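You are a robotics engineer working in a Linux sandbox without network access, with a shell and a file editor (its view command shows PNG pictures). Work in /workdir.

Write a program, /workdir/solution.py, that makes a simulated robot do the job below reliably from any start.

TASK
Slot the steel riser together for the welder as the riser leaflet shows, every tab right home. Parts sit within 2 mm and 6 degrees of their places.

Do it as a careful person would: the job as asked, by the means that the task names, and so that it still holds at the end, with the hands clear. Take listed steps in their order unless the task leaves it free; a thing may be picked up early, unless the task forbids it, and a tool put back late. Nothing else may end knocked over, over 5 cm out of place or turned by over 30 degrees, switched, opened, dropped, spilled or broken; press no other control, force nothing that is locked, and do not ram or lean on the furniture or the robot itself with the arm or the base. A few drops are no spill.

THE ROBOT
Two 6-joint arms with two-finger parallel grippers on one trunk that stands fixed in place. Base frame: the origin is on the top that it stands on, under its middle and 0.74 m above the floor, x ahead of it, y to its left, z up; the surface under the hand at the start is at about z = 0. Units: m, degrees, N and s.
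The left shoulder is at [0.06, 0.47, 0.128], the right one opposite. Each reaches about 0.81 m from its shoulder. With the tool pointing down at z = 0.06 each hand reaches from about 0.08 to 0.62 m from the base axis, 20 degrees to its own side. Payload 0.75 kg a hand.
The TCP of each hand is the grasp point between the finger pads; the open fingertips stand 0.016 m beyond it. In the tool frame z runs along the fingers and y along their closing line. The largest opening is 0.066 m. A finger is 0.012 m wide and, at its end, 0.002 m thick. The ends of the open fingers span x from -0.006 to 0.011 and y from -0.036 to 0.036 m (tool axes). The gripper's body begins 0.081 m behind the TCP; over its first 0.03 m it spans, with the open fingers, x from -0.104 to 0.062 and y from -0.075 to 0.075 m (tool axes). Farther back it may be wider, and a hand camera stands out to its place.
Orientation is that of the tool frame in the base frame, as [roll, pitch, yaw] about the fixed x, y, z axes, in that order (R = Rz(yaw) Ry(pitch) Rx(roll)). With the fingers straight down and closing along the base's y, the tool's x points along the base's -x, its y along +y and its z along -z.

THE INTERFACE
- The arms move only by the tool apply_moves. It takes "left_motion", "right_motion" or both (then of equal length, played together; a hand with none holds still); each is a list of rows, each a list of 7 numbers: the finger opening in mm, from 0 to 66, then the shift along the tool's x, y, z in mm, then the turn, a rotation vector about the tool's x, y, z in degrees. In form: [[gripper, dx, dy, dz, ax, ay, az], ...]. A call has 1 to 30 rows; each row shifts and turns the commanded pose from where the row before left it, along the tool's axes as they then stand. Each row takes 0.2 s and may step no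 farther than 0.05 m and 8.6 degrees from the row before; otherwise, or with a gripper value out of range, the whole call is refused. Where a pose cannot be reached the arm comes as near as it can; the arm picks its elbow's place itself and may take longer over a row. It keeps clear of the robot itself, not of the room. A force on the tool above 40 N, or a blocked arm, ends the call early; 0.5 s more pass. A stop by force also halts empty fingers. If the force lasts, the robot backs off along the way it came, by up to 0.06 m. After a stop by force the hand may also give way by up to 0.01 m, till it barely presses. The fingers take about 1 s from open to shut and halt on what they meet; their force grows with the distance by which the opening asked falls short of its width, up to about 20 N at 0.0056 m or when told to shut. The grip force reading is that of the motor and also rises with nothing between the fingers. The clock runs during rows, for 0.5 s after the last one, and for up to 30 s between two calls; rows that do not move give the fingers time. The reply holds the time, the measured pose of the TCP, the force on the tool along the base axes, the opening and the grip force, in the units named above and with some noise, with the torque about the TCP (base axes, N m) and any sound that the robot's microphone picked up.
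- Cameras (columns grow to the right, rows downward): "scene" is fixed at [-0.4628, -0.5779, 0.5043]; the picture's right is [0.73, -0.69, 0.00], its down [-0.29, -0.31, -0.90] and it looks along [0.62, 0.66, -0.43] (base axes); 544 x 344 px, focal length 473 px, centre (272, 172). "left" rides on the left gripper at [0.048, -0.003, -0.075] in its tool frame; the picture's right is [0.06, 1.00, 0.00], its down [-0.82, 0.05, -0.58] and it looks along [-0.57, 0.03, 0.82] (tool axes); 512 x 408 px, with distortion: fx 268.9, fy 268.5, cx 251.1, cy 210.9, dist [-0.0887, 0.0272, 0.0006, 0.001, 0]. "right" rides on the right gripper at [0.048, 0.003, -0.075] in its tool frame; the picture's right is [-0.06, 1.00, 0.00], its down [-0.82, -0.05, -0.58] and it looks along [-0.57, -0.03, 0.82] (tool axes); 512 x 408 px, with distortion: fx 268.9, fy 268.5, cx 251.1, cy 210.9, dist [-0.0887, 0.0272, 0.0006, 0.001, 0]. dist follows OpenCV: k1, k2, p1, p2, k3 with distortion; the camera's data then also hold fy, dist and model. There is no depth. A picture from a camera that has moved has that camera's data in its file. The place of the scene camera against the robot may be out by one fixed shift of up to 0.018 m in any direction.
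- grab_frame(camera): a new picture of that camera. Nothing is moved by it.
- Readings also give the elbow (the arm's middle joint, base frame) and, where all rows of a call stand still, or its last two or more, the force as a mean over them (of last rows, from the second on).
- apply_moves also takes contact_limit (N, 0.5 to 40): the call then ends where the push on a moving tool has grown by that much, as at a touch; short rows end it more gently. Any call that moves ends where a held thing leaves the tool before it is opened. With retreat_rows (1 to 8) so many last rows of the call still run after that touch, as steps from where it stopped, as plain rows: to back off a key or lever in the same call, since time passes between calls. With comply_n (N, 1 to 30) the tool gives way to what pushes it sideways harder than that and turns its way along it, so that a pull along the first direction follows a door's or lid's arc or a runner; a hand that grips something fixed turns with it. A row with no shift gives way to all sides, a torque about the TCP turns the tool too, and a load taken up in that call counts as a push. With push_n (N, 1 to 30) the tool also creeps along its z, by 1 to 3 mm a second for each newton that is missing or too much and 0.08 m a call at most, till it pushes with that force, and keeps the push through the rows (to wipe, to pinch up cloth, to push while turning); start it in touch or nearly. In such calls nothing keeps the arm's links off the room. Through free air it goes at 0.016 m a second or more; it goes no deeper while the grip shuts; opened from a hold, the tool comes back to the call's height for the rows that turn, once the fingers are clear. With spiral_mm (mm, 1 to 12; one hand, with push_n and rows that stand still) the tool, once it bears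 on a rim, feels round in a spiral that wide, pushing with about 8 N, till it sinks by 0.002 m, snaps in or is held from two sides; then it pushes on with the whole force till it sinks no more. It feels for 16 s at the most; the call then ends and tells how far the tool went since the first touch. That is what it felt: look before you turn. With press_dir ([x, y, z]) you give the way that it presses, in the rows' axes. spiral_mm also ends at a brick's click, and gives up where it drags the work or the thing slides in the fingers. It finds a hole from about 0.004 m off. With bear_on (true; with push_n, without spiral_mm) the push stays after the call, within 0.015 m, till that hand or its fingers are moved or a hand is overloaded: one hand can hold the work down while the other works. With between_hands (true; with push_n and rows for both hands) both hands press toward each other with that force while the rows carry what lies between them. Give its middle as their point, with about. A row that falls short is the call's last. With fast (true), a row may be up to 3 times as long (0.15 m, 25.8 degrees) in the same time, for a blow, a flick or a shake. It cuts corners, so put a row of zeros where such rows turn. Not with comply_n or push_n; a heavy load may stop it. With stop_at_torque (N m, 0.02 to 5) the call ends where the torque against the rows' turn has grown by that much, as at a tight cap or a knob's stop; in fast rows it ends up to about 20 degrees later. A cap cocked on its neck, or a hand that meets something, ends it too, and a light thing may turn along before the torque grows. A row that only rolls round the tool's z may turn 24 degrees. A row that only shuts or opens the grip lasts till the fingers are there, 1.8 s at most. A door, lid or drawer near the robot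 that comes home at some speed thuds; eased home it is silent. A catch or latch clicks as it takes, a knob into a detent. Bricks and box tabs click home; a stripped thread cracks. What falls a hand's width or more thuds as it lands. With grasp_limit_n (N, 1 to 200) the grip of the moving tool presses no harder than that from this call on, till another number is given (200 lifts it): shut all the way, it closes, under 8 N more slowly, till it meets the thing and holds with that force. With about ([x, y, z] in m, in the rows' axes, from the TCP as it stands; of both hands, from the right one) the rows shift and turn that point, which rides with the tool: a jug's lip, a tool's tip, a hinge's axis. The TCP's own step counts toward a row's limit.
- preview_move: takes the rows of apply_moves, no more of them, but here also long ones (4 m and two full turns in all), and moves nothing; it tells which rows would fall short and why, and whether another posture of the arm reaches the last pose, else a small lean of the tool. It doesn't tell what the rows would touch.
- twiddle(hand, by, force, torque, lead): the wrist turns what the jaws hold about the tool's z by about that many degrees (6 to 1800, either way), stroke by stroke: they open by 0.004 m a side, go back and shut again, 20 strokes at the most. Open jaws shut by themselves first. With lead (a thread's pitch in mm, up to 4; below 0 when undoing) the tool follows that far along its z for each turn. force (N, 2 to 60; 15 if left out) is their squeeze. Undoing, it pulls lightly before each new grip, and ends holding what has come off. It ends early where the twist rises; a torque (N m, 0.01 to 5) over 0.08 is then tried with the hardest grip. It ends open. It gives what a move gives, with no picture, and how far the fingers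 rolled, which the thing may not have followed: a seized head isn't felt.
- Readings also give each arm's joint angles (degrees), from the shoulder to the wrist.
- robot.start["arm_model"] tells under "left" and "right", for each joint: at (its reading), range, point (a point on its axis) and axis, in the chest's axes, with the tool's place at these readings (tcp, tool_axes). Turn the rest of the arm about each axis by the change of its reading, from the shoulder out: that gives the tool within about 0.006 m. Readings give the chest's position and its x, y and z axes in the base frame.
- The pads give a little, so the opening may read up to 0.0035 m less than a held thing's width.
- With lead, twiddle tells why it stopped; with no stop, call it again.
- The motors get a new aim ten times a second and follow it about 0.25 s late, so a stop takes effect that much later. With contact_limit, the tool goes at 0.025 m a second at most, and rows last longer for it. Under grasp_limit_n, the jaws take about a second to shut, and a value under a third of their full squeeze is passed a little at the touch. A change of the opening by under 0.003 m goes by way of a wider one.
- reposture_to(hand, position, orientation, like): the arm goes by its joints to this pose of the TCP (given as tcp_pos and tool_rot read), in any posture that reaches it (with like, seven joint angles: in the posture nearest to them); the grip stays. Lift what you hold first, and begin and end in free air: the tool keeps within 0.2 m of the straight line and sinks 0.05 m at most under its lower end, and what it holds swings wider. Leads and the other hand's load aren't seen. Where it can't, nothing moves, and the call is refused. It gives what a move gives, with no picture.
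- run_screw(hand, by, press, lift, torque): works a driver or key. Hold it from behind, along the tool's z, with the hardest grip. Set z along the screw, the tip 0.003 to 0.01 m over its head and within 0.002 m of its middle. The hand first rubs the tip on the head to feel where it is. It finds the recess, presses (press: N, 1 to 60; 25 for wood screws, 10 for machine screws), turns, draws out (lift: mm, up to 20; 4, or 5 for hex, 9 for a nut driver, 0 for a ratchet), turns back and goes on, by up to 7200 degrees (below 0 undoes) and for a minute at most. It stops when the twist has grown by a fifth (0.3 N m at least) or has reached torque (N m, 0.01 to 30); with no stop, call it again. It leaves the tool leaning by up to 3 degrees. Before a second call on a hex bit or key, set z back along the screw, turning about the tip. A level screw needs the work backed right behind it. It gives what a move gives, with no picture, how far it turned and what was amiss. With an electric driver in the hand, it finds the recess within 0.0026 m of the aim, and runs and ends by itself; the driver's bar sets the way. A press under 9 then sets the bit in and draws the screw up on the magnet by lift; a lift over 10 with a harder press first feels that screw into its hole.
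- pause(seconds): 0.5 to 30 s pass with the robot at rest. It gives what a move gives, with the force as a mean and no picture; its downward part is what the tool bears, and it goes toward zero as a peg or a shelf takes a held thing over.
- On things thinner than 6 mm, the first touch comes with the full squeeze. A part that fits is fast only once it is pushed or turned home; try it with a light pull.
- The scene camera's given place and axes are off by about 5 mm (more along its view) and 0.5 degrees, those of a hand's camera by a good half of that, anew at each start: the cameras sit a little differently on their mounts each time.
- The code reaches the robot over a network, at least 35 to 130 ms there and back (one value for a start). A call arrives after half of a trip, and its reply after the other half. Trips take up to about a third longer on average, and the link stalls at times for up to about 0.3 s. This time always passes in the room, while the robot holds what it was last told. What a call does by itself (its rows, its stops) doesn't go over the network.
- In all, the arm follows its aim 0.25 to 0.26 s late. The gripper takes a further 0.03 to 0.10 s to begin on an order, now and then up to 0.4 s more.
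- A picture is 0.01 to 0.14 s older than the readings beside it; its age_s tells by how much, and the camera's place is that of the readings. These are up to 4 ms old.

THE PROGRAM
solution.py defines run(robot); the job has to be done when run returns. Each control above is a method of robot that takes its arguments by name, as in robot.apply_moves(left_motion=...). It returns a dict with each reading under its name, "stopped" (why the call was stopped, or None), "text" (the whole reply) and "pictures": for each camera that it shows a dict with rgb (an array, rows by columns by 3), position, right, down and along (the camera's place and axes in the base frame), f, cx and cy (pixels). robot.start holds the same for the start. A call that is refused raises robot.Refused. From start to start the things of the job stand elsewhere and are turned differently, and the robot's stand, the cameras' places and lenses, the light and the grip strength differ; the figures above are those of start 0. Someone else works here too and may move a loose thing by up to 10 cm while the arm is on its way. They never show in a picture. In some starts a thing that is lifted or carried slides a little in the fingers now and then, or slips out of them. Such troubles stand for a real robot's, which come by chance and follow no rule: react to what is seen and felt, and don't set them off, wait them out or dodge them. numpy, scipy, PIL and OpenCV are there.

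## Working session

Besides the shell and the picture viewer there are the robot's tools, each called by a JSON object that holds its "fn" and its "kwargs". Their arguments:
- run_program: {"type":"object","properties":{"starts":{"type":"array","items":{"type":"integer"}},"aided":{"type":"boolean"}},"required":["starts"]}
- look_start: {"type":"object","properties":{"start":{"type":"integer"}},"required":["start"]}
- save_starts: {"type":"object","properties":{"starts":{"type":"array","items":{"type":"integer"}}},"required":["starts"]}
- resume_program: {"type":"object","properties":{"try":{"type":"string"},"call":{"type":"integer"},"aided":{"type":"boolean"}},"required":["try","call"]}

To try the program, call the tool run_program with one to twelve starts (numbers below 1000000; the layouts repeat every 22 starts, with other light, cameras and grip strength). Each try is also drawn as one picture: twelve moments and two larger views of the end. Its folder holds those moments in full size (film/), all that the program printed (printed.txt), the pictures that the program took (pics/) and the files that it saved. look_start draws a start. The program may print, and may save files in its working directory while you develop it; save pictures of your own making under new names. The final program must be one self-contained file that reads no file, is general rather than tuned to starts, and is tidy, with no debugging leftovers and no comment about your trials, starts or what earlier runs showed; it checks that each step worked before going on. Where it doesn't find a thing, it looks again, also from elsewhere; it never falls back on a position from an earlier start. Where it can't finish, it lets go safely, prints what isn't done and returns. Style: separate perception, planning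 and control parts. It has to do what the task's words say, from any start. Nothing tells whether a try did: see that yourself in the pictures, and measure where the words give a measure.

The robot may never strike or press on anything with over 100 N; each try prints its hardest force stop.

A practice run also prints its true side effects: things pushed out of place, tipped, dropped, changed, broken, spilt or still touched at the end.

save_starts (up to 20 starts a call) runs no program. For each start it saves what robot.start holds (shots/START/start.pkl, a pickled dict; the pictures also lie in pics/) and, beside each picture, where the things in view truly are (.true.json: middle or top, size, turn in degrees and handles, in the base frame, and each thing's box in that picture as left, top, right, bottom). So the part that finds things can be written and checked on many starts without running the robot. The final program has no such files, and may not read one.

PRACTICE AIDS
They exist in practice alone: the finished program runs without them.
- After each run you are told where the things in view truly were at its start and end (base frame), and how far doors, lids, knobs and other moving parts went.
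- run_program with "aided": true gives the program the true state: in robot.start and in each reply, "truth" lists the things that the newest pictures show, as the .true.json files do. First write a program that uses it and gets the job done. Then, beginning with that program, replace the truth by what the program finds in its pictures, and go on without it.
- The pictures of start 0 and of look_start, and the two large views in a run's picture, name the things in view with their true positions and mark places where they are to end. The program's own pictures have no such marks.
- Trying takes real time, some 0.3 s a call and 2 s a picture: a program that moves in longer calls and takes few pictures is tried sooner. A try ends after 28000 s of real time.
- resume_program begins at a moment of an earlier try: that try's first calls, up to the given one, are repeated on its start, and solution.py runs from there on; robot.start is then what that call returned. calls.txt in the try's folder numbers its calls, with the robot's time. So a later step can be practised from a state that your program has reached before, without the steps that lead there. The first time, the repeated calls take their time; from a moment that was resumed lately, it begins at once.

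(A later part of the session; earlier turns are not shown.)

```bash
cd /workdir && cat src/c_parts.py src/d_fitting.py
```

```text
# ======================================================================================
# The kit, as drawn on the leaflet and measured on the parts. A part's origin is the middle
# of the face or shoulder that it sits on; flat parts stand in their own x-z plane.
# ======================================================================================


def plate(outline, holes=(), pieces=()):
    """A flat part; convex pieces may stand for it where clearance is reckoned."""
    prism = Prism(outline, -3, 3, holes, turn("x", 90), 1.6)
    prism.hulls = [Hull([(x, y, z) for x, z in piece for y in (-3, 3)]) for piece in pieces] or prism.hulls
    return Shape(prism)


def tab(x, width):
    half = [(width / 2, 0), (width / 2, -9.2), (width / 2 - 1.3, -10.5)]
    return [(x - u, z) for u, z in half] + [(x + u, z) for u, z in half[::-1]]


def collar(bore, spigot, radius, height):
    return Shape(Turned([(bore, -spigot), (6.5, -spigot), (8, 1.5 - spigot), (8, 0), (radius, 0), (radius, height),
                         (bore + 1, height), (bore, height - 1)]))


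SOLE = Shape(Prism(rounded(190, 128, 8), -12, 0, outline_step=4, holes=[
    *(rectangle(x, y, 15.3, 7.3) for x in (-13, 13) for y in (-17, 17)),
    *(rectangle(0, y, 7.3, 19.3) for y in (-36, 36)),
    *(rectangle(x, y, 7.3, 17.3) for x in (-30, 30) for y in (-38, 38)),
    *(circle(x, 0, 17.2) for x in (-74, 74))]))
SOLE_TOP = 12.0

BUSH = collar(5.1, 10, 13, 12)
BOSS = collar(4.9, 8, 15, 20)
PILOT = Shape(Turned([(0, -11), (3.4, -11), (4.5, -9.9), (4.5, 0), (9, 0), (9, 10), (5, 10), (5, 18.5), (1.3, 28), (0, 28)], step=1.2))
GUSSET = plate([(-15, 0), *tab(0, 18), (15, 0), (15, 12), (-4.5, 46), (-15, 46)])
CHEEK = plate(mirrored([*tab(13, 14), (54, 0), (54, 60), (50, 60), (50, 67.5), (48.7, 69), (41.3, 69), (40, 67.5), (40, 60),
                        (36.1, 60), (33.6, 56), (33.6, 30), (26.4, 30), (26.4, 56), (23.9, 60)]), [circle(0, 32, 24)],
              [mirrored([(20, -10.5), (54, 0), (54, 60)]), rectangle(-45, 64.5, 10, 9), rectangle(45, 64.5, 10, 9)])
WEB = plate(mirrored([(10.9, 0), (13.4, 5), (13.4, 30.5), (20.6, 30.5), (20.6, 5), (23.1, 0), *tab(38, 16), (52, 0), (52, 14), (28, 60)]))
TOP = Shape(Prism(rounded(120, 56, 5.5), 0, 8, outline_step=2.5, holes=[
    circle(0, 0, 18), *(rectangle(x, y, 12.6, 8.2) for x in (-45, 45) for y in (-17.4, 17.4))]))

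PLATE_RACK = Shape(block(0, 0, 170, 130, 0, 5), *(block(x + side, 0, 5, 110, 5, 16, step=7) for x in (-69, -23, 23, 69) for side in (-6.2, 6.2)))
BUSH_RACK = Shape(block(0, 0, 170, 190, 0, 5), block(0, -66, 170, 48, 5, 17, [circle(x, -66, 17.2, 16) for x in (-56, -4, 52)]),
                  block(52, 2, 40, 40, 5, 17, [circle(52, 2, 10, 12)]), *(block(x, 66, 8, 40, 5, 17, step=6) for x in (-38, 6)),
                  *(block(x + side, 2, 5, 36, 5, 16, step=6) for x in (-62, -16) for side in (-6.2, 6.2)))
LEAFLET = Shape(Prism(rectangle(0, 148, 420, 296), -3, 0, frame=turn("x", 63), step=10))


class Kind:
    """One kind of part: its look, its seats in the sole plate's frame, and how to hold it."""

    def __init__(self, name, shape, seats, mass, gates, width, grip, depth, turns, rests_on=None, inward=0.0, asides=(0,)):
        self.name, self.shape, self.seats, self.mass = name, shape, seats, mass
        self.gates = gates  # the heights over its seat at which it has to enter something
        self.width = width  # across the pads
        self.opening = min(width + (12 if width > 10 else 10), 66)  # how wide the fingers open round it
        self.grip = np.array(grip, float)  # the point between the pads
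        self.asides = asides  # how far along its x axis that point may be moved where room is short
        self.depth = depth  # how far the fingertips reach past that point
        self.turns = turns  # the turns about its z axis that leave it the same
        self.rests_on = rests_on  # the kind that locates it, if not the sole plate
        self.inward = inward  # how far toward the middle it keeps while it passes its neighbours
        self.round = len(turns) > 2
        self.foot, self.height = -shape.bounds[0][2], shape.bounds[1][2]
        self.skin = np.concatenate([hull.skin(8) for hull in shape.hulls])

    def postures(self):
        """The poses in which a round part rests on a level at the origin."""
        lying = shift(0, 0, self.width / 2) @ turn("y", 90) @ shift(*-self.grip)
        return {"standing": [shift(0, 0, self.foot)], "lying": [turn("z", yaw) @ lying for yaw in range(0, 360, 20)]}


ANY_TURN = range(0, 360, 15)
ACROSS = turn("z", 90)

BUSHES = Kind("short bush", BUSH, [shift(x) for x in (-74, 74)], 0.05, (10,), 26, (0, 0, 9), 7.3, ANY_TURN)
GUSSETS = Kind("gusset", GUSSET, [turn("z", yaw) @ shift(36) for yaw in (90, -90)], 0.06, (10.5,), 6, (-6, 0, 30), 9, (0,))
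CHEEKS = Kind("cheek plate", CHEEK, [shift(0, y) for y in (-17, 17)], 0.28, (10.5,), 6, (0, 0, 54), 6, (0, 180), inward=4.0, asides=(0, -16, 16))
WEBS = Kind("cross web", WEB, [shift(x) @ ACROSS for x in (-30, 30)], 0.22, (60, 30, 10.5), 6, (-1.3, 0, 55), 6, (0, 180))
TOPS = Kind("top plate", TOP, [shift(0, 0, 60)], 0.39, (9,), 56, (0, 0, 4), 8, (0, 180), CHEEKS)
BOSSES = Kind("tall boss", BOSS, [shift(0, 0, 68)], 0.11, (8,), 30, (0, 0, 13), 9, ANY_TURN, TOPS)
PILOTS = Kind("brass pilot", PILOT, [shift(0, 0, 88)], 0.035, (11,), 18, (0, 0, 7.5), 5.8, ANY_TURN, BOSSES)

LEAFLET_ORDER = (BUSHES, GUSSETS, CHEEKS, WEBS, TOPS, BOSSES, PILOTS)
ROUND_KINDS = [kind for kind in LEAFLET_ORDER if kind.round]

RACKS = {
    "plate rack": (PLATE_RACK, [(kind, shift(x, 0, 16) @ ACROSS) for kind, x in ((CHEEKS, -69), (CHEEKS, -23), (WEBS, 23), (WEBS, 69))]),
    "bush rack": (BUSH_RACK, [(GUSSETS, shift(x, 2, 16) @ ACROSS) for x in (-62, -16)] + [(TOPS, shift(-16, 66, 17))])}

# ======================================================================================
# The hand, in the tool frame.
# ======================================================================================

OPEN = 66.0
FINGERTIP = 16.0
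PAD_MIDDLE = 3.0
PAD_HALF_WIDTH = 6.0
PADS = shift(PAD_MIDDLE, 0, FINGERTIP - 6)
FINGER_SECTIONS = ((FINGERTIP, -2.5, 9, 0, 2.5), (0, -9.2, 12.8, 0, 10), (-40, -26, 25, 3, 27), (-60, -32, 32, 4, 31))


def box_corners(x, y, z):
    return np.array(list(itertools.product(x, y, z)), float)


@functools.lru_cache(None)
def fingers(opening):
    one = np.concatenate([box_corners((x0, x1), (opening / 2 + y0, opening / 2 + y1), (z,)) for z, x0, x1, y0, y1 in FINGER_SECTIONS])
    return Shape(Hull(one), Hull(one * (1, -1, 1)))


@functools.lru_cache(None)
def whole_hand(opening):
    """Fingers, carriages, rail, camera, bracket and wrist."""
    boxes = [((-33, 33), (-opening / 2 - 34, opening / 2 + 34), (-81, -58)), ((-36, 38), (-75, 75), (-111, -81)),
             ((35, 64), (-24, 24), (-115, -68)), ((-104, -30), (-26, 26), (-160, -85)), ((-40, 40), (-40, 40), (-225, -111))]
    return Shape(fingers(opening), *(Hull(box_corners(*box)) for box in boxes))


@functools.lru_cache(None)
def hand_skin(opening):
    return np.concatenate([hull.skin(5 if k < 2 else 16) for k, hull in enumerate(whole_hand(opening).hulls)])


# ======================================================================================
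# Perception: laying the edges of known shapes on the edges in pictures.
# ======================================================================================


class Body:
    """Something with a pose, and with a shape if it can be seen."""

    def __init__(self, name, shape=None, at=None, halo=0.0):
        self.name, self.shape = name, shape
        self.halo = halo  # how much wider a berth it is given than other things
        self.pose = np.eye(4) if at is None else at

    def blocks(self, points, eye):
        back = inv(self.pose)
        return self.shape.blocks(apply(back, points), apply(back, eye))


class View:
    """A picture with its lens and the best known pose of its camera (x right, y down, z ahead)."""

    def __init__(self, picture):
        self.rgb = np.asarray(picture["rgb"], np.float32)
        self.smooth = cv2.GaussianBlur(self.rgb, (0, 0), 0.6)
        self.focal = np.array([picture["f"], picture.get("fy", picture["f"])], float)
        self.centre = np.array([picture["cx"], picture["cy"]], float)
        self.dist = np.array(picture.get("dist", np.zeros(5)), float)
        self.size = np.array(self.rgb.shape[1::-1])
        axes = np.stack([picture[name] for name in ("right", "down", "along")], 1)
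        self.pose = pose(np.array(picture["position"]) * 1000, Rotation.from_matrix(axes).as_matrix())
        self.clear = np.ones(self.rgb.shape[:2], bool)
        self.screens, self.maps = [], {}

    @property
    def eye(self):
        return self.pose[:3, 3]

    def imagined(self, at):
        """The same camera in another pose, with nothing in front of it."""
        view = copy.copy(self)
        view.pose, view.screens = at, []
        return view

    def lens(self, x, y, z):
        z = np.maximum(z, 1.0)
        x, y = np.clip(x / z, -2, 2), np.clip(y / z, -2, 2)
        (k1, k2, p1, p2, k3), (fx, fy), (cx, cy) = self.dist.tolist(), self.focal.tolist(), self.centre.tolist()
        r2 = x * x + y * y
        gain = 1 + r2 * (k1 + r2 * (k2 + r2 * k3)) + 2 * p1 * y + 2 * p2 * x
        return (x * gain + p2 * r2) * fx + cx, (y * gain + p1 * r2) * fy + cy

    def pixels(self, local):
        return np.stack(self.lens(*np.moveaxis(local, -1, 0)), -1)

    def project(self, points):
        return self.pixels(apply(inv(self.pose), points))

    def frames(self, points, border=4):
        """Which points lie within the picture's frame?"""
        local = apply(inv(self.pose), points)
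        px = self.pixels(local)
        return (local[:, 2] > 20) & np.all((px > border) & (px < self.size - 1 - border), axis=1)

    def shows(self, points, border=4):
        """Which points lie in the picture and not behind a hand?"""
        shown = self.frames(points, border)
        for screen in self.screens:
            shown[shown] = ~screen.blocks(apply(inv(self.pose), points[shown]), np.zeros(3))
        return shown

    def screen_off(self, shape, at):
        """Take note of something in front of the camera, such as fingers."""
        self.screens.append(Body("screen", shape, inv(self.pose) @ at))

    def blank(self, shape, at):
        """Leave a shape's whole area out of searches."""
        clear, shares = self.clear.astype(np.uint8), np.linspace(0, 1, 12)[:, None, None, None]
        for hull in shape.hulls:
            local = apply(inv(self.pose) @ at, (shares * hull.faces + (1 - shares) * np.roll(hull.faces, 1, 1)).reshape(-1, 3))
            local = local[(local[:, 2] > 5) & (np.abs(local[:, :2]).max(1) < 1.6 * local[:, 2])]
            if len(local) > 2:
                cv2.fillConvexPoly(clear, cv2.convexHull(np.round(self.pixels(local)).astype(np.int32)), 0)
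        self.clear, self.maps = clear.astype(bool), {}

    def discount(self, bodies, scenery):
        """Leave the edges of known bodies out of searches."""
        clear = self.clear.astype(np.uint8)
        for body in bodies:
            points, along, _ = world_edges(self, [body], scenery, 5000)
            shown = self.frames(points, -10)
            ends = np.stack([self.project(points[shown] + reach * along[shown]) for reach in (-3, 3)], 1)
            cv2.polylines(clear, np.round(ends).astype(np.int32), False, 0, 4)
        self.clear, self.maps = clear.astype(bool), {}

    def colours(self, pixels):
        flat = np.asarray(pixels, np.float32).reshape(-1, pixels.shape[-2], 2)
        values = cv2.remap(self.smooth, flat, None, cv2.INTER_LINEAR, borderMode=cv2.BORDER_REPLICATE)
        return values.reshape(*pixels.shape[:-1], 3)

    def edge_maps(self, slack):
        """For eight directions, how much each pixel speaks for an edge that runs across that direction."""
        if slack not in self.maps:
            gx, gy = (cv2.Sobel(self.smooth, -1, i, 1 - i) / 8 for i in (1, 0))
            xx, yy, xy = (gx * gx).mean(2), (gy * gy).mean(2), (gx * gy).mean(2)
            strength = edge_strength(np.sqrt(xx + yy), self.smooth.mean(2)) * self.clear
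            bearing = np.arctan2(2 * xy, xx - yy) / 2
            disc = cv2.getStructuringElement(cv2.MORPH_ELLIPSE, (2 * int(slack / 2) + 1,) * 2)
            layers = [(strength * np.maximum(np.cos(2 * (bearing - k * np.pi / 8)), 0) ** 3).astype(np.float32) for k in range(8)]
            layers = np.stack([cv2.GaussianBlur(cv2.dilate(layer, disc), (0, 0), 0.4 * slack) for layer in layers])
            self.maps[slack] = (layers - 0.5 * np.roll(layers, 4, 0) - 0.1) * self.clear
        return self.maps[slack]


def edge_strength(slope, brightness):
    """From 0 for grain to 1 for a plain edge."""
    ratio = (slope / (1.3 + 0.022 * brightness)) ** 2
    return ratio / (1 + ratio)


class Sighting:
    """The edges of one body that one view should show, and the picture edges near them."""

    STEP = 0.5

    def __init__(self, view, body, others):
        self.view, self.body = view, body
        points, along, contour = body.shape.edges(apply(inv(body.pose), view.eye))
        world = apply(body.pose, points)
        keep = np.flatnonzero(view.shows(world))
        for other in [body] + [other for other in others if other is not body]:
            if len(keep):
                keep = keep[~other.blocks(world[keep], view.eye)]
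        self.points, self.contour = points[keep], contour[keep]
        self.px = view.project(world[keep])
        run = view.project(apply(body.pose, self.points + along[keep])) - self.px
        self.run = unit(run)
        self.normal = self.run[:, ::-1] * (1, -1)
        self.weight = np.clip(np.linalg.norm(run, axis=1) / 1.2, 0, 1) * np.where(self.contour, 1.0, 0.7)
        apart = self.px[None] - self.px[:, None]
        across = np.abs(np.einsum("ijk,ik->ij", apart, self.normal))
        beside = (np.abs(np.einsum("ijk,ik->ij", apart, self.run)) < 3.5) & (np.abs(self.run @ self.run.T) > 0.97)
        self.blurred = np.where(beside & (across > 0.6) & (across < 3.5), across, 0).max(1, initial=0)

    def __len__(self):
        return len(self.points)

    def measure(self, reach):
        """Find the strongest picture edges within reach (pixels) across each model edge."""
        offsets = np.arange(-reach - 1.5, reach + 1.6, self.STEP)
        lines = self.px[:, None, None] + offsets[:, None] * self.normal[:, None, None] + np.array([-1.2, 0, 1.2])[:, None, None] * self.run[:, None, None]
        profile = self.view.colours(lines).mean(1)
        slope = np.sqrt(((profile[:, 2:] - profile[:, :-2]) ** 2).mean(2)) / (2 * self.STEP)
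        before, middle, after = slope[:, :-2], slope[:, 1:-1], slope[:, 2:]
        strength = edge_strength(middle, profile[:, 2:-2].mean(2)) * ((middle > before) & (middle >= after))
        place = offsets[2:-2] + self.STEP * np.clip((before - after) / np.minimum(2 * (before - 2 * middle + after), -1e-6), -0.5, 0.5)
        best = np.argsort(-strength, axis=1)[:, :4]
        self.found, self.strength = np.take_along_axis(place, best, 1), np.take_along_axis(strength, best, 1)

    def residuals(self, scale):
        """Distances to the likeliest picture edges, how well each is borne out, and the points in camera axes."""
        local = apply(inv(self.view.pose) @ self.body.pose, self.points)
        errors = ((self.view.pixels(local) - self.px) * self.normal).sum(1)[:, None] - self.found
        likelihood = self.strength * np.exp(-0.5 * errors**2 / (scale**2 + (self.blurred[:, None] / 2) ** 2))
        support = likelihood.max(1)
        share = likelihood / np.maximum(likelihood.sum(1, keepdims=True), 1e-9)
        return (errors * share).sum(1), support, local

    def slopes(self, local):
        """How the residuals change with a twist of the camera and of the body."""
        scaled = self.normal * self.view.focal / local[:, 2:]
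        gradient = np.hstack([scaled, -(scaled * local[:, :2]).sum(1, keepdims=True) / local[:, 2:]])
        turned = gradient @ (inv(self.view.pose) @ self.body.pose)[:3, :3]
        return -np.hstack([gradient, np.cross(local, gradient)]), np.hstack([turned, np.cross(self.points, turned)])

    def foreseen_doubt(self):
        """The covariance of the body's twist if the picture showed all of these edges."""
        slope = self.slopes(apply(inv(self.view.pose) @ self.body.pose, self.points))[1]
        slope *= (np.sqrt(self.weight) / np.hypot(Fit.EDGE_NOISE, self.blurred))[:, None]
        return np.linalg.inv(slope.T @ slope + np.diag(spread(3, 3) ** -2))


class Fit:
    """Least squares over the poses of cameras and bodies, from picture edges and from what was known before."""

    EDGE_NOISE = 0.9

    def __init__(self, free, scenery=()):
        self.free, self.scenery = list(free), list(scenery)
        self.pairs, self.ties = [], []

    def look(self, view, bodies):
        self.pairs += [(view, body) for body in bodies]
        return self

    def tie(self, body, sigma, expected=None, to=None):
        """Hold a pose near what is expected (its present value by default), in the world or relative to another."""
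        if expected is None:
            expected = body.pose.copy() if to is None else inv(to.pose) @ body.pose
        self.ties.append((body, to, expected, np.diag(1 / sigma) if sigma.ndim == 1 else np.linalg.cholesky(np.linalg.inv(sigma)).T))
        return self

    def add(self, residual, *terms):
        J = np.zeros((len(residual), 6 * len(self.free)))
        for owner, slope in terms:
            if owner in self.free:
                J[:, 6 * self.free.index(owner):][:, :6] += slope
        self.information += J.T @ J
        self.gradient += J.T @ residual

    def solve(self, reaches=(5, 3, 2)):
        for reach in reaches:
            self.sightings = [s for s in (Sighting(view, body, self.scenery) for view, body in self.pairs) if len(s)]
            for sighting in self.sightings:
                sighting.measure(reach)
            for scale in np.geomspace(0.6 * reach, max(0.25 * reach, 0.7), 7):
                self.step(scale)
        self.covariance = np.linalg.inv(self.information)
        return self

    def step(self, scale):
        self.information, self.gradient = np.eye(6 * len(self.free)) * 1e-6, np.zeros(6 * len(self.free))
        for sighting in self.sightings:
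            error, support, local = sighting.residuals(scale)
            noise = np.hypot(max(self.EDGE_NOISE, scale), sighting.blurred)
            weight = np.sqrt(support * sighting.weight) / noise
            of_camera, of_body = sighting.slopes(local)
            self.add(error * weight, (sighting.view, of_camera * weight[:, None]), (sighting.body, of_body * weight[:, None]))
        for body, to, expected, root in self.ties:
            relative = body.pose if to is None else inv(to.pose) @ body.pose
            off = inv(expected) @ relative
            slope = root @ np.block([[off[:3, :3], np.zeros((3, 3))], [np.zeros((3, 3)), np.eye(3)]])
            self.add(root @ to_twist(off), (body, slope), (to, -slope @ adjoint(inv(relative))))
        for owner, twist in zip(self.free, -np.linalg.solve(self.information, self.gradient).reshape(-1, 6)):
            owner.pose = owner.pose @ from_twist(twist)

    def doubt(self, owner):
        k = 6 * self.free.index(owner)
        return self.covariance[k:k + 6, k:k + 6]

    def agreement(self, view=None, body=None):
        """The share of model edges borne out, and how many there are, for one view, one body or all."""
        chosen = [s for s in self.sightings if view in (None, s.view) and body in (None, s.body)]
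        count = sum(s.weight.sum() for s in chosen)
        borne_out = sum((s.residuals(0.9)[1] * s.weight).sum() for s in chosen)
        return borne_out / max(count, 1.0), count


def scores(view, edges, poses, slack):
    """How well edges (points, directions, weights), moved by each of many poses, match a view; 0 if out of sight."""
    points, runs, weights = (np.asarray(column, np.float32) for column in edges)
    maps = np.pad(view.edge_maps(slack), ((0, 0), (1, 1), (1, 1)))
    result = []
    for batch in np.array_split((inv(view.pose) @ poses).astype(np.float32), 1 + len(poses) * len(points) // 60000):
        x, y, z = (batch[:, :3, :3] @ points.T + batch[:, :3, 3:]).transpose(1, 0, 2)
        dx, dy, dz = (batch[:, :3, :3] @ runs.T).transpose(1, 0, 2)
        layer = (np.arctan2(dy * z - y * dz, dx * z - x * dz) * (8 / np.pi) + 12.5).astype(int) % 8
        column, row = (np.clip(values + 1.5, 0, size + 1).astype(int) for values, size in zip(view.lens(x, y, z), view.size))
        result.append(maps[layer, row, column] @ weights)
    return np.concatenate(result) / max(weights.sum(), 1.0)


def grid(*axes):
    """Poses for all combinations of (x, y, z, roll, pitch, yaw); each axis is 0 or (reach, step), in mm or degrees."""
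    values = [np.arange(-round(a[0] / a[1]), round(a[0] / a[1]) + 1) * a[1] if a else [0.0] for a in axes]
    twists = np.stack(np.meshgrid(*values, indexing="ij"), -1).reshape(-1, 6)
    poses = np.tile(np.eye(4), (len(twists), 1, 1))
    poses[:, :3, 3] = twists[:, :3]
    poses[:, :3, :3] = Rotation.from_rotvec(twists[:, 3:] * DEG).as_matrix()
    return poses


def world_edges(view, bodies, scenery=(), most=200):
    """An even choice of the edges of some bodies that an eye can see, in the world: points, directions, weights."""
    rows = []
    for body in bodies:
        points, along, contour = body.shape.edges(apply(inv(body.pose), view.eye))
        rows.append((apply(body.pose, points), along @ body.pose[:3, :3].T, np.where(contour, 1.0, 0.7)))
    points, along, weights = (np.concatenate(column) for column in zip(*rows))
    keep = thinned(np.arange(len(points)), 2 * most)
    for other in dict.fromkeys([*bodies, *scenery]):
        keep = keep[~other.blocks(points[keep], view.eye)]
    keep = thinned(keep, most)
    foreshortening = np.linalg.norm(np.cross(along[keep], unit(points[keep] - view.eye)), axis=1)
    return points[keep], along[keep], weights[keep] * foreshortening


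def thinned(indices, most):
    return indices[np.linspace(0, len(indices) - 1, min(most, len(indices))).astype(int)]


def best_apart(poses, values, points, count, apart):
    """The best poses that place some points at least so many mm apart from one another."""
    order = np.argsort(-values)[:3000]
    placed = points @ poses[order, :3, :3].transpose(0, 2, 1) + poses[order, None, :3, 3]
    chosen, free = [], np.ones(len(order), bool)
    while free.any() and len(chosen) < count:
        k = free.argmax()
        chosen.append(poses[order[k]])
        free &= np.linalg.norm(placed - placed[k], axis=2).mean(1) > apart
    return chosen
```

```bash
cd /workdir && cat src/e_kinematics.py src/f_bench.py
```

```text
# ======================================================================================
# Perception of the arms themselves: where a hand truly is when its motors give a reading.
# ======================================================================================


class Chain:
    """The joints of one arm as its motors see them."""

    def __init__(self, model, chest):
        self.moving = [k for k, (low, high) in enumerate(model["range"]) if high > low]
        self.at = np.array(model["at"])[self.moving] * DEG
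        self.limits = np.array(model["range"])[self.moving] * DEG
        self.points = np.array(model["point"])[self.moving] * 1000 + chest
        self.axes = unit(np.array(model["axis"])[self.moving])
        axes = Rotation.from_matrix(np.array(model["tool_axes"]).T).as_matrix()
        self.tool = pose(np.array(model["tcp"]) * 1000 + chest, axes)

    def layout(self, q):
        """The tool's pose, and a point on and the direction of each joint's axis."""
        T, points, axes = np.eye(4), [], []
        for point, axis, angle in zip(self.points, self.axes, q - self.at):
            R = rotation_of(axis * angle)
            T = T @ pose(point - R @ point, R)
            points.append(apply(T, point))
            axes.append(T[:3, :3] @ axis)
        return T @ self.tool, np.array(points), np.array(axes)

    def forward(self, q):
        return self.layout(q)[0]

    def jacobian(self, q):
        tool, points, axes = self.layout(q)
        return tool, np.vstack([(np.cross(axes, tool[:3, 3] - points) @ tool[:3, :3]).T, (axes @ tool[:3, :3]).T])

    def inverse(self, T, seed):
        """Joint angles near the seed that give a pose, or None."""
        q = np.array(seed, float)
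        for _ in range(40):
            tool, J = self.jacobian(q)
            step = np.linalg.lstsq(J, to_twist(inv(tool) @ T), rcond=None)[0]
            if np.abs(step).max() < 1e-5:
                return q + step
            q += step * min(1.0, 0.35 / np.abs(step).max())
        return None

    def posture(self, T):
        """The joint angles for a pose with the elbow up and the wrist unflipped, or None."""
        wrist = (T @ inv(self.tool) @ pose(self.points[4]))[:3, 3] - self.points[1]
        if np.linalg.norm(wrist) > np.linalg.norm(np.diff(self.points[[1, 2, 4]], axis=0), axis=1).sum() - 12:
            return None
        seed = np.array([0, 10, 70, 0, 90, 0]) * DEG
        ahead = self.layout(seed)[1][4] - self.points[1]
        seed[0] = self.axes[0, 2] * wrap((np.arctan2(wrist[1], wrist[0]) - np.arctan2(ahead[1], ahead[0])) / DEG) * DEG
        tool, J = self.jacobian(seed)
        seed[5] = J[5, 5] * heading(inv(tool) @ T) * DEG
        q = self.inverse(T, seed)
        return None if q is None else wrap(q, 2 * np.pi)

    def allows(self, q, margin=2 * DEG):
        return q is not None and bool(np.all((q > self.limits[:, 0] + margin) & (q < self.limits[:, 1] - margin)))

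    def gravity(self, q, load):
        """Rough torques (N m) of the links' weight and a load (kg) about the joints."""
        tool, points, axes = self.layout(q)
        centres = np.array([(points[1] + points[2]) / 2, (points[2] + points[4]) / 2, apply(tool, (5, 0, -110)), tool[:3, 3]])
        masses = np.array([0.8, 0.7, 0.9, load]) * (np.array([1, 2, 5, 5]) >= np.arange(6)[:, None])
        return 9.81e-3 * np.einsum("jm,jmk,jk->j", masses, np.cross(centres - points[:, None], -UP), axes)


class ArmModel:
    """A chain with its errors: joint zeros, sag under weight, the foot's place and the camera's seat."""

    SIGMA = np.concatenate([np.full(6, 3 * DEG), np.array([0.01, 0.1, 0.15, 0.5, 0.3, 0.01]) * DEG, [2.0, 2.0, 1.0], spread((2, 2, 4.5), 0.3)])

    def __init__(self, chain, mount):
        self.chain, self.mount = chain, mount
        self.errors = np.zeros(len(self.SIGMA))

    @property
    def seat(self):
        """The camera's pose in the tool frame."""
        return self.mount @ from_twist(self.errors[15:])

    def bend(self, q, load):
        return self.errors[:6] + self.errors[6:12] * self.chain.gravity(q, load)

    def tool(self, q, load=0.0):
        return pose(self.errors[12:15]) @ self.chain.forward(q + self.bend(q, load))

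    def camera(self, q, load=0.0):
        """The camera's pose and how its twist changes with the errors."""
        tool, J = self.chain.jacobian(q + self.bend(q, load))
        camera = pose(self.errors[12:15]) @ tool @ self.seat
        J = adjoint(inv(self.seat)) @ J
        return camera, np.hstack([J, J * self.chain.gravity(q, load), np.vstack([camera[:3, :3].T, np.zeros((3, 3))]), np.eye(6)])

    def reading_for(self, tool, seed=None, load=0.0):
        """The joint readings at which the tool truly has a pose, or None if it is out of reach."""
        tool = pose(-self.errors[12:15]) @ tool
        q = self.chain.posture(tool) if seed is None else self.chain.inverse(tool, seed)
        if q is not None:
            q = q - self.bend(q - self.errors[:6], load)
        return q if self.chain.allows(q) else None


class Calibration:
    """Fits both arms' errors and the sole plate's place to camera poses measured against that plate."""

    def __init__(self, models, sole):
        self.models, self.sole = list(models), sole
        self.records = []

    def add(self, model, q, load, camera, doubt):
        root = np.linalg.cholesky(np.linalg.inv(doubt + np.diag(spread(0.25, 0.06) ** 2))).T
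        self.records.append((model, q, load, inv(self.sole.pose) @ camera, root))

    def solve(self, move_sole=True):
        size = len(ArmModel.SIGMA)
        for _ in range(6):
            prior = 1 / np.concatenate([ArmModel.SIGMA] * len(self.models) + [[1e3, 1e3, 10] if move_sole else [1e-6] * 3])
            rows, residuals = [np.diag(prior)], [prior * np.concatenate([m.errors for m in self.models] + [np.zeros(3)])]
            for model, q, load, seen, root in self.records:
                camera, slope = model.camera(q, load)
                J = np.zeros((6, len(prior)))
                J[:, size * self.models.index(model):][:, :size] = slope
                J[:, -3:] = -adjoint(inv(seen))[:, [0, 1, 5]]
                residual = root @ to_twist(inv(self.sole.pose @ seen) @ camera)
                trust = (1 + residual @ residual / 40) ** -0.5
                rows.append(trust * root @ J)
                residuals.append(trust * residual)
            step = -np.linalg.lstsq(np.vstack(rows) / prior, np.concatenate(residuals), rcond=None)[0] / prior
            for k, model in enumerate(self.models):
                model.errors += step[size * k:][:size]
            self.sole.pose = self.sole.pose @ shift(*step[-3:-1]) @ turn("z", step[-1] / DEG)


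# ======================================================================================
# Perception of the bench: what stands where.
# ======================================================================================

WORK_AREA = np.array([(-90.0, -440.0), (440.0, 440.0)])
ON_LEVEL = spread((8, 8, 1.0), (0.4, 0.4, 5))
STANDING = spread((3, 3, 1.0), (1, 1, 10))
AT_REST = spread((0.5, 0.5, 0.25), (0.7, 0.5, 0.8))
SET_DOWN = spread(2.0, 3.0)
IN_FINGERS = spread((2, 0.3, 2), (0.6, 3, 0.6))
CAMERA_DOUBT = spread(1.5, 0.3)

TABLE = Body("table")
FIXTURES = Body("robot", Shape(
    rod((0, 0, 0), (0, 0, 38), 49), rod((0, 0, 38), (0, 0, 68), 42), rod((0, 0, 60), (-8, 0, 95), 30), rod((0, 0, 70), (-140, 0, 520), 20),
    *(rod((60, y, 0), (60, y, height), radius) for y in (-470, 470) for height, radius in ((20, 105), (85, 65), (160, 40)))))


class Part(Body):
    """A part of the kit: loose, in a rack, or on the work."""

    def __init__(self, kind, at, base=None):
        super().__init__(kind.name, kind.shape, at)
        self.kind = kind
        self.base = base  # the rack or sole plate that holds it
        self.seat = None  # the seat in which it was seen to be home

    @property
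    def middle(self):
        return apply(self.pose, self.kind.grip)


def set_poses(things, poses):
    for thing, at in zip(things, poses):
        thing.pose = at


def nearest(point, others):
    """Which of some points, seen from above, is so close to this one that both must be the same thing?"""
    distances = [np.linalg.norm((point - other)[:2]) for other in others]
    return int(np.argmin(distances)) if min(distances, default=np.inf) < 18 else None


def spots(step, centre=None, reach=0.0):
    """A grid of places on the bench top: all of the work area, or round a centre."""
    low, high = WORK_AREA if centre is None else (centre[:2] - reach, centre[:2] + reach)
    return np.stack(np.meshgrid(*(np.arange(a, b + step / 2, step) for a, b in zip(low, high)), [0.0]), -1).reshape(-1, 3)


def sweep(views, shape, places, postures, slack, count):
    """The likeliest poses of a shape that is set down at any of some places in any of some postures."""
    size = np.linalg.norm(np.subtract(*shape.bounds))
    poses = np.tile(np.array(postures)[:, None], (1, len(places), 1, 1))
    poses[..., :3, 3] += places
    values, cover = np.zeros(poses.shape[:2]), np.full(len(places), 0.5)
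    for view in views:
        shown = np.flatnonzero(view.shows(places, -size / 4) if size < 100 else view.frames(places, -size / 4))
        cover[shown] += size < 100
        tiles = np.unique(np.floor(places[shown, :2] / max(90, size)), axis=0, return_inverse=True)[1].ravel()
        for members in (shown[tiles == tile] for tile in np.unique(tiles)):
            centre = places[members].mean(0)
            moves = np.tile(np.eye(4), (len(members), 1, 1))
            moves[:, :3, 3] = places[members] - centre
            for k, posture in enumerate(postures):
                edges = world_edges(view, [Body("", shape, pose(centre) @ posture)], most=int(np.clip(size / 2, 40, 110)))
                values[k, members] += scores(view, edges, moves, slack)
    return best_apart(poses.reshape(-1, 4, 4), (values / np.sqrt(cover)).ravel(), box_corners(*np.transpose(shape.bounds)) * (size > 100), count, max(size / 4, 24))


def level_doubt(body, sigma):
    """The covariance of a body's twist, given standard deviations along the axes of the bench."""
    return about(pose(rotation=body.pose[:3, :3].T), sigma)


def snap(views, bodies, moves, slack, scenery=(), reluctance=0.0):
    """Move some bodies together by whichever of many moves (world poses) matches the views best."""
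    corners = apply(bodies[0].pose, box_corners(*np.transpose(bodies[0].shape.bounds)))
    travel = np.linalg.norm(corners @ moves[:, :3, :3].transpose(0, 2, 1) + moves[:, None, :3, 3] - corners, axis=2).mean(1)
    values = sum(scores(view, world_edges(view, bodies, scenery), moves, slack) for view in views) - reluctance * travel
    best = moves[np.argmax(values)]
    for body in bodies:
        body.pose = best @ body.pose


def moves_about(frame, *axes):
    return frame @ grid(*axes) @ inv(frame)


def line_up(view, bodies, scenery, reach):
    """Shift a view by up to some mm so that it roughly matches known bodies."""
    centre = pose(bodies[0].pose[:3, 3], view.pose[:3, :3])
    step = np.clip(np.linalg.norm(centre[:3, 3] - view.eye) / 80, 1.5, 3)
    moves = moves_about(centre, (reach, step), (reach, step), (min(reach, 12), 3 * step), 0, 0, (min(reach / 5, 6), step))
    view.pose = inv(moves[scores(view, world_edges(view, bodies, scenery), moves, 5).argmax()]) @ view.pose


def register(view, bodies, scenery, reach):
    """Find a view's pose against known bodies, from up to some mm off."""
    expected = view.pose.copy()
    line_up(view, bodies, scenery, reach)
    return Fit([view], scenery).look(view, bodies).tie(view, spread(reach, reach / 4), expected).solve((8, 5, 3, 2, 2))


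class Bench:
    """All that is known to be on the bench."""

    def __init__(self):
        self.sole = self.leaflet = None
        self.racks, self.parts = {}, []

    def bodies(self):
        return [body for body in (self.sole, self.leaflet, *self.racks.values(), *self.parts) if body is not None]

    def group(self, base):
        return [base] + [part for part in self.parts if part.base is base]

    def find_sole(self, view):
        """Look for the sole plate in a view whose pose may be some degrees out."""
        best, turns = (0.45, None), [shift(0, 0, SOLE_TOP) @ turn("z", yaw) for yaw in range(0, 180, 7)]
        believed = view.pose.copy()
        for at in sweep([view], SOLE, spots(9), turns, 8, 5):
            sole, view.pose = Body("sole plate", SOLE, at), believed
            share, count = register(view, [sole], [], 15).agreement()
            if count > 120 and share > best[0]:
                best = share, believed @ inv(view.pose) @ at
        view.pose = believed
        if best[1] is not None:
            self.sole = Body("sole plate", SOLE, shift(*best[1][:2, 3], SOLE_TOP) @ turn("z", heading(best[1])))
        return self.sole is not None

    def settle_on(self, views, body, scenery=None, sigma=ON_LEVEL):
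        """Fit a body that rests on a level; how far the views bear it out, and with how many edges."""
        fit = Fit([body], self.bodies() if scenery is None else scenery).tie(body, level_doubt(body, sigma))
        for view in views:
            fit.look(view, [body])
        return fit.solve((5, 3, 2)).agreement()

    def find_leaflet(self, views):
        for at in sweep(views, LEAFLET, spots(12), [turn("z", yaw) for yaw in range(-150, -25, 5)], 7, 2):
            leaflet = Body("leaflet", LEAFLET, at)
            snap(views, [leaflet], moves_about(at, (12, 3), (9, 3), 0, 0, 0, (6, 1.5)), 3, self.bodies())
            share, count = self.settle_on(views, leaflet)
            if share > 0.55 and count > 90:
                self.leaflet = leaflet
                return

    def locate(self, base, view, views, places, yaws):
        """Look in one view for a rack or the work, with all that it holds, and check it in all views."""
        group, best = self.group(base), (0.56, None)
        loaded = Shape(*(Shape(body.shape, frame=inv(base.pose) @ body.pose) for body in group))
        scenery = [body for body in self.bodies() if body not in group]
        for at in sweep([view], loaded, places, [shift(0, 0, base.pose[2, 3]) @ turn("z", yaw) for yaw in yaws], 7, 3):
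            body = Body(base.name, loaded, at)
            snap([view], [body], moves_about(at, (9, 3), (9, 3), 0, 0, 0, (6, 1.5)), 3)
            if self.settle_on([view], body, scenery)[0] > 0.45:
                share, count = self.settle_on(views, body, scenery)
                if share > best[0] and count > 400:
                    best = share, body.pose @ inv(base.pose)
        for body in group if best[1] is not None else ():
            body.pose = best[1] @ body.pose
        return best[1] is not None

    def find_rack(self, name, views):
        shape, contents = RACKS[name]
        rack, known = Body(name, shape), self.parts
        self.parts = known + [Part(kind, place, rack) for kind, place in contents]
        if any(self.locate(rack, view, views, spots(10), range(0, 360, 8)) for view in views):
            self.racks[name] = rack
        else:
            self.parts = known

    def levels(self, places):
        """The places, each raised to the top of the rack or plate under it."""
        places = places.copy()
        for body in [self.sole, *self.racks.values()]:
            for hull in body.shape.hulls:
                top = hull.corners[:, 2].max()
                local = apply(inv(body.pose), places)
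                local[:, 2] = top - 1
                over = hull.distances(local) < 0
                places[over, 2] = np.maximum(places[over, 2], top + body.pose[2, 3])
        return places

    def guess(self, kind, postures, views, spot):
        """The best fit of a round part near a spot, and how far the views bear it out."""
        views = [view for view in views if view.shows(spot[None], -10)[0]]
        at = sweep(views, kind.shape, self.levels(spots(3, spot, 15)), postures, 3, 1)[0]
        part = Part(kind, at)
        snap(views, [part], moves_about(pose(at[:3, 3]), (3, 1), (3, 1), 0, 0, 0, (10, 10) if len(postures) > 1 else 0), 2)
        share, count = self.settle_on(views, part, sigma=STANDING)
        return share * min(count / 80, 1) - 0.01 * abs(part.pose[2, 3] - at[2, 3]), part

    def find_round_parts(self, views, wanted, places):
        """Look for some loose round parts, standing or lying, among the edges that nothing known explains."""
        for view in views:
            view.discount(self.bodies(), self.bodies())
            for body in filter(None, (FIXTURES, self.leaflet)):
                view.blank(body.shape, body.pose)
        known, sites, guesses, things = [part.middle for part in self.parts], [], [], []
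        for kind in dict.fromkeys(wanted):
            for at in sweep(views, kind.shape, self.levels(places), kind.postures()["standing"], 3, 7):
                if nearest(at[:3, 3], known + sites) is None:
                    sites.append(at[:3, 3])
        for site in sites:
            here = [self.guess(kind, kind.postures()["standing"], views, site) for kind in ROUND_KINDS]
            if 0.3 < max(share for share, _ in here) < 0.6:
                here += [self.guess(kind, kind.postures()["lying"], views, site) for kind in ROUND_KINDS]
            guesses += [(share, part) for share, part in here if share > 0.53 and nearest(part.middle, known) is None]
        for share, part in sorted(guesses, key=lambda guess: -guess[0]):
            k = nearest(part.middle, [middle for middle, _, _ in things])
            if k is None:
                things.append((part.middle, share, {part.kind: (share, part)}))
            elif share > things[k][1] - 0.06:
                things[k][2].setdefault(part.kind, (share, part))
        table = np.array([[fits.get(kind, (0,))[0] for kind in wanted] for _, _, fits in things]).reshape(len(things), len(wanted))
        self.parts += [things[i][2][wanted[j]][1] for i, j in zip(*linear_sum_assignment(table, maximize=True)) if table[i, j]]

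    def missing(self):
        """The kinds of the round parts that have not been found."""
        return [kind for kind in ROUND_KINDS for _ in kind.seats[sum(part.kind is kind for part in self.parts):]]

    def examine(self, views, base, loose=None, pads=None, hints=(), reach=6):
        """Refit a rack, the work or a lone part with all that it holds, and the views of it.

        A loose part may be farther from where it was thought to be, or near one of the hinted poses. If pads is given
        (their frame, in the part's), it is in the fingers of the hand that took the first view.
        Gives how far the views bear out the base and the loose part.
        """
        group, scenery = [body for body in self.group(base) if body is not loose], [FIXTURES, *self.bodies()]
        believed = [view.pose for view in views]
        for view in views:
            line_up(view, group, scenery, reach)
        if loose is None:
            share = self.refit(views, believed, group).agreement()[0]
            return share, share
        things, outcomes = [*views, *group, loose], []
        start = [thing.pose for thing in things[1:-1]]
        for eye, at in self.hunches(views, believed[0], loose, pads, hints):
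            set_poses(things, [eye, *start, at])
            fit = self.refit(views, believed, group, loose, pads)
            borne_out = [[share * min(count / 25, 1) for share, count in (fit.agreement(view, body) for view in views)] for body in (base, loose)]
            share, count = fit.agreement(body=loose)
            merit = share + np.mean(borne_out[1]) + 0.3 * borne_out[0][0] * min(fit.agreement(views[0], base)[1] / 150, 1)
            outcomes.append((merit - 0.03 * len(outcomes), (max(borne_out[0]), share * min(count / 25, 1)), [thing.pose for thing in things]))
        _, shares, poses = max(outcomes, key=lambda outcome: outcome[0])
        set_poses(things, poses)
        return shares

    def hunches(self, views, believed, loose, pads, hints):
        """Pairs of poses of the first camera and the loose part from which a fit is worth starting, likeliest first."""
        scenery, eye, at = [FIXTURES, *self.bodies()], views[0].pose, loose.pose

        def snapped(start, frame, *moves):
            part = Part(loose.kind, start)
            snap(views[-1:], [part], moves_about(start @ frame, *moves), 2, [body for body in scenery if body is not loose], 0.002)
            return part.pose

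        if pads is None:
            pairs = [(eye, guess) for guess in (at, *hints, snapped(at, np.eye(4), (3, 1), (3, 1), (9, 1), 0, (9, 3), 0))]
        else:
            carried = snapped(at, np.eye(4), (5, 1), (5, 1), (7, 1), 0, 0, 0)
            pairs = [(believed, at), (eye, eye @ inv(believed) @ at), (carried @ inv(at) @ believed, carried)]
            pairs += [(believed, guess) for guess in (*hints, snapped(at, pads, (8, 1), 0, (12, 1), 0, (30, 2), 0))]
        corners, chosen = box_corners(*np.transpose(loose.shape.bounds)), []
        for pair in pairs:
            if all(max(np.linalg.norm(apply(a, corners) - apply(b, corners), axis=1).max() for a, b in zip(pair, other)) > 1.5 for other in chosen):
                chosen.append(pair)
        return chosen

    def refit(self, views, believed, group, loose=None, pads=None):
        base, shown = group[0], group + [loose] * (loose is not None)
        fit = Fit([*views, *shown], [FIXTURES, *self.bodies()])
        fit.tie(base, level_doubt(base, STANDING if isinstance(base, Part) else spread((2, 2, 0.5), (0.15, 0.15, 1))))
        for part in group[1:]:
            fit.tie(part, AT_REST, to=base)
        for view, at in zip(views, believed):
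            fit.look(view, shown).tie(view, CAMERA_DOUBT, at)
        if pads is not None:
            fit.tie(loose, about(pads, IN_FINGERS), to=views[0])
        elif loose is not None:
            fit.tie(loose, SET_DOWN, to=base)
        return fit.solve()

    def spare(self, kind):
        return [part for part in self.parts if part.kind is kind and part.seat is None]

    def empty_seats(self, kind):
        return [seat for seat in kind.seats if not any(part.seat is seat for part in self.parts)]

    def place_of(self, kind, base, seat):
        """Where a seat is, leaning toward the parts that locate it as they truly sit."""
        below = [part for part in self.parts if part.kind is kind.rests_on and part.seat is not None and part.base is base]
        if not below:
            return base.pose @ seat
        poses = [inv(self.sole.pose) @ part.pose for part in below]
        x, y = np.mean([at[:2, 3] - part.seat[:2, 3] for at, part in zip(poses, below)], axis=0)
        yaw = 0 if kind.round else np.mean([wrap(heading(at) - heading(part.seat), 180) for at, part in zip(poses, below)])
        return self.sole.pose @ shift(0.75 * x, 0.75 * y) @ turn("z", 0.75 * yaw) @ seat

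    @staticmethod
    def off_seat(part, base, seat):
        """How far a part is from a seat: sideways and upward (mm), and in angle (degrees)."""
        off = inv(base.pose @ seat) @ part.pose
        angle = lean(off) if part.kind.round else min(gap(off, turn("z", yaw))[1] for yaw in part.kind.turns)
        return np.hypot(off[0, 3], off[1, 3]), off[2, 3], angle
```

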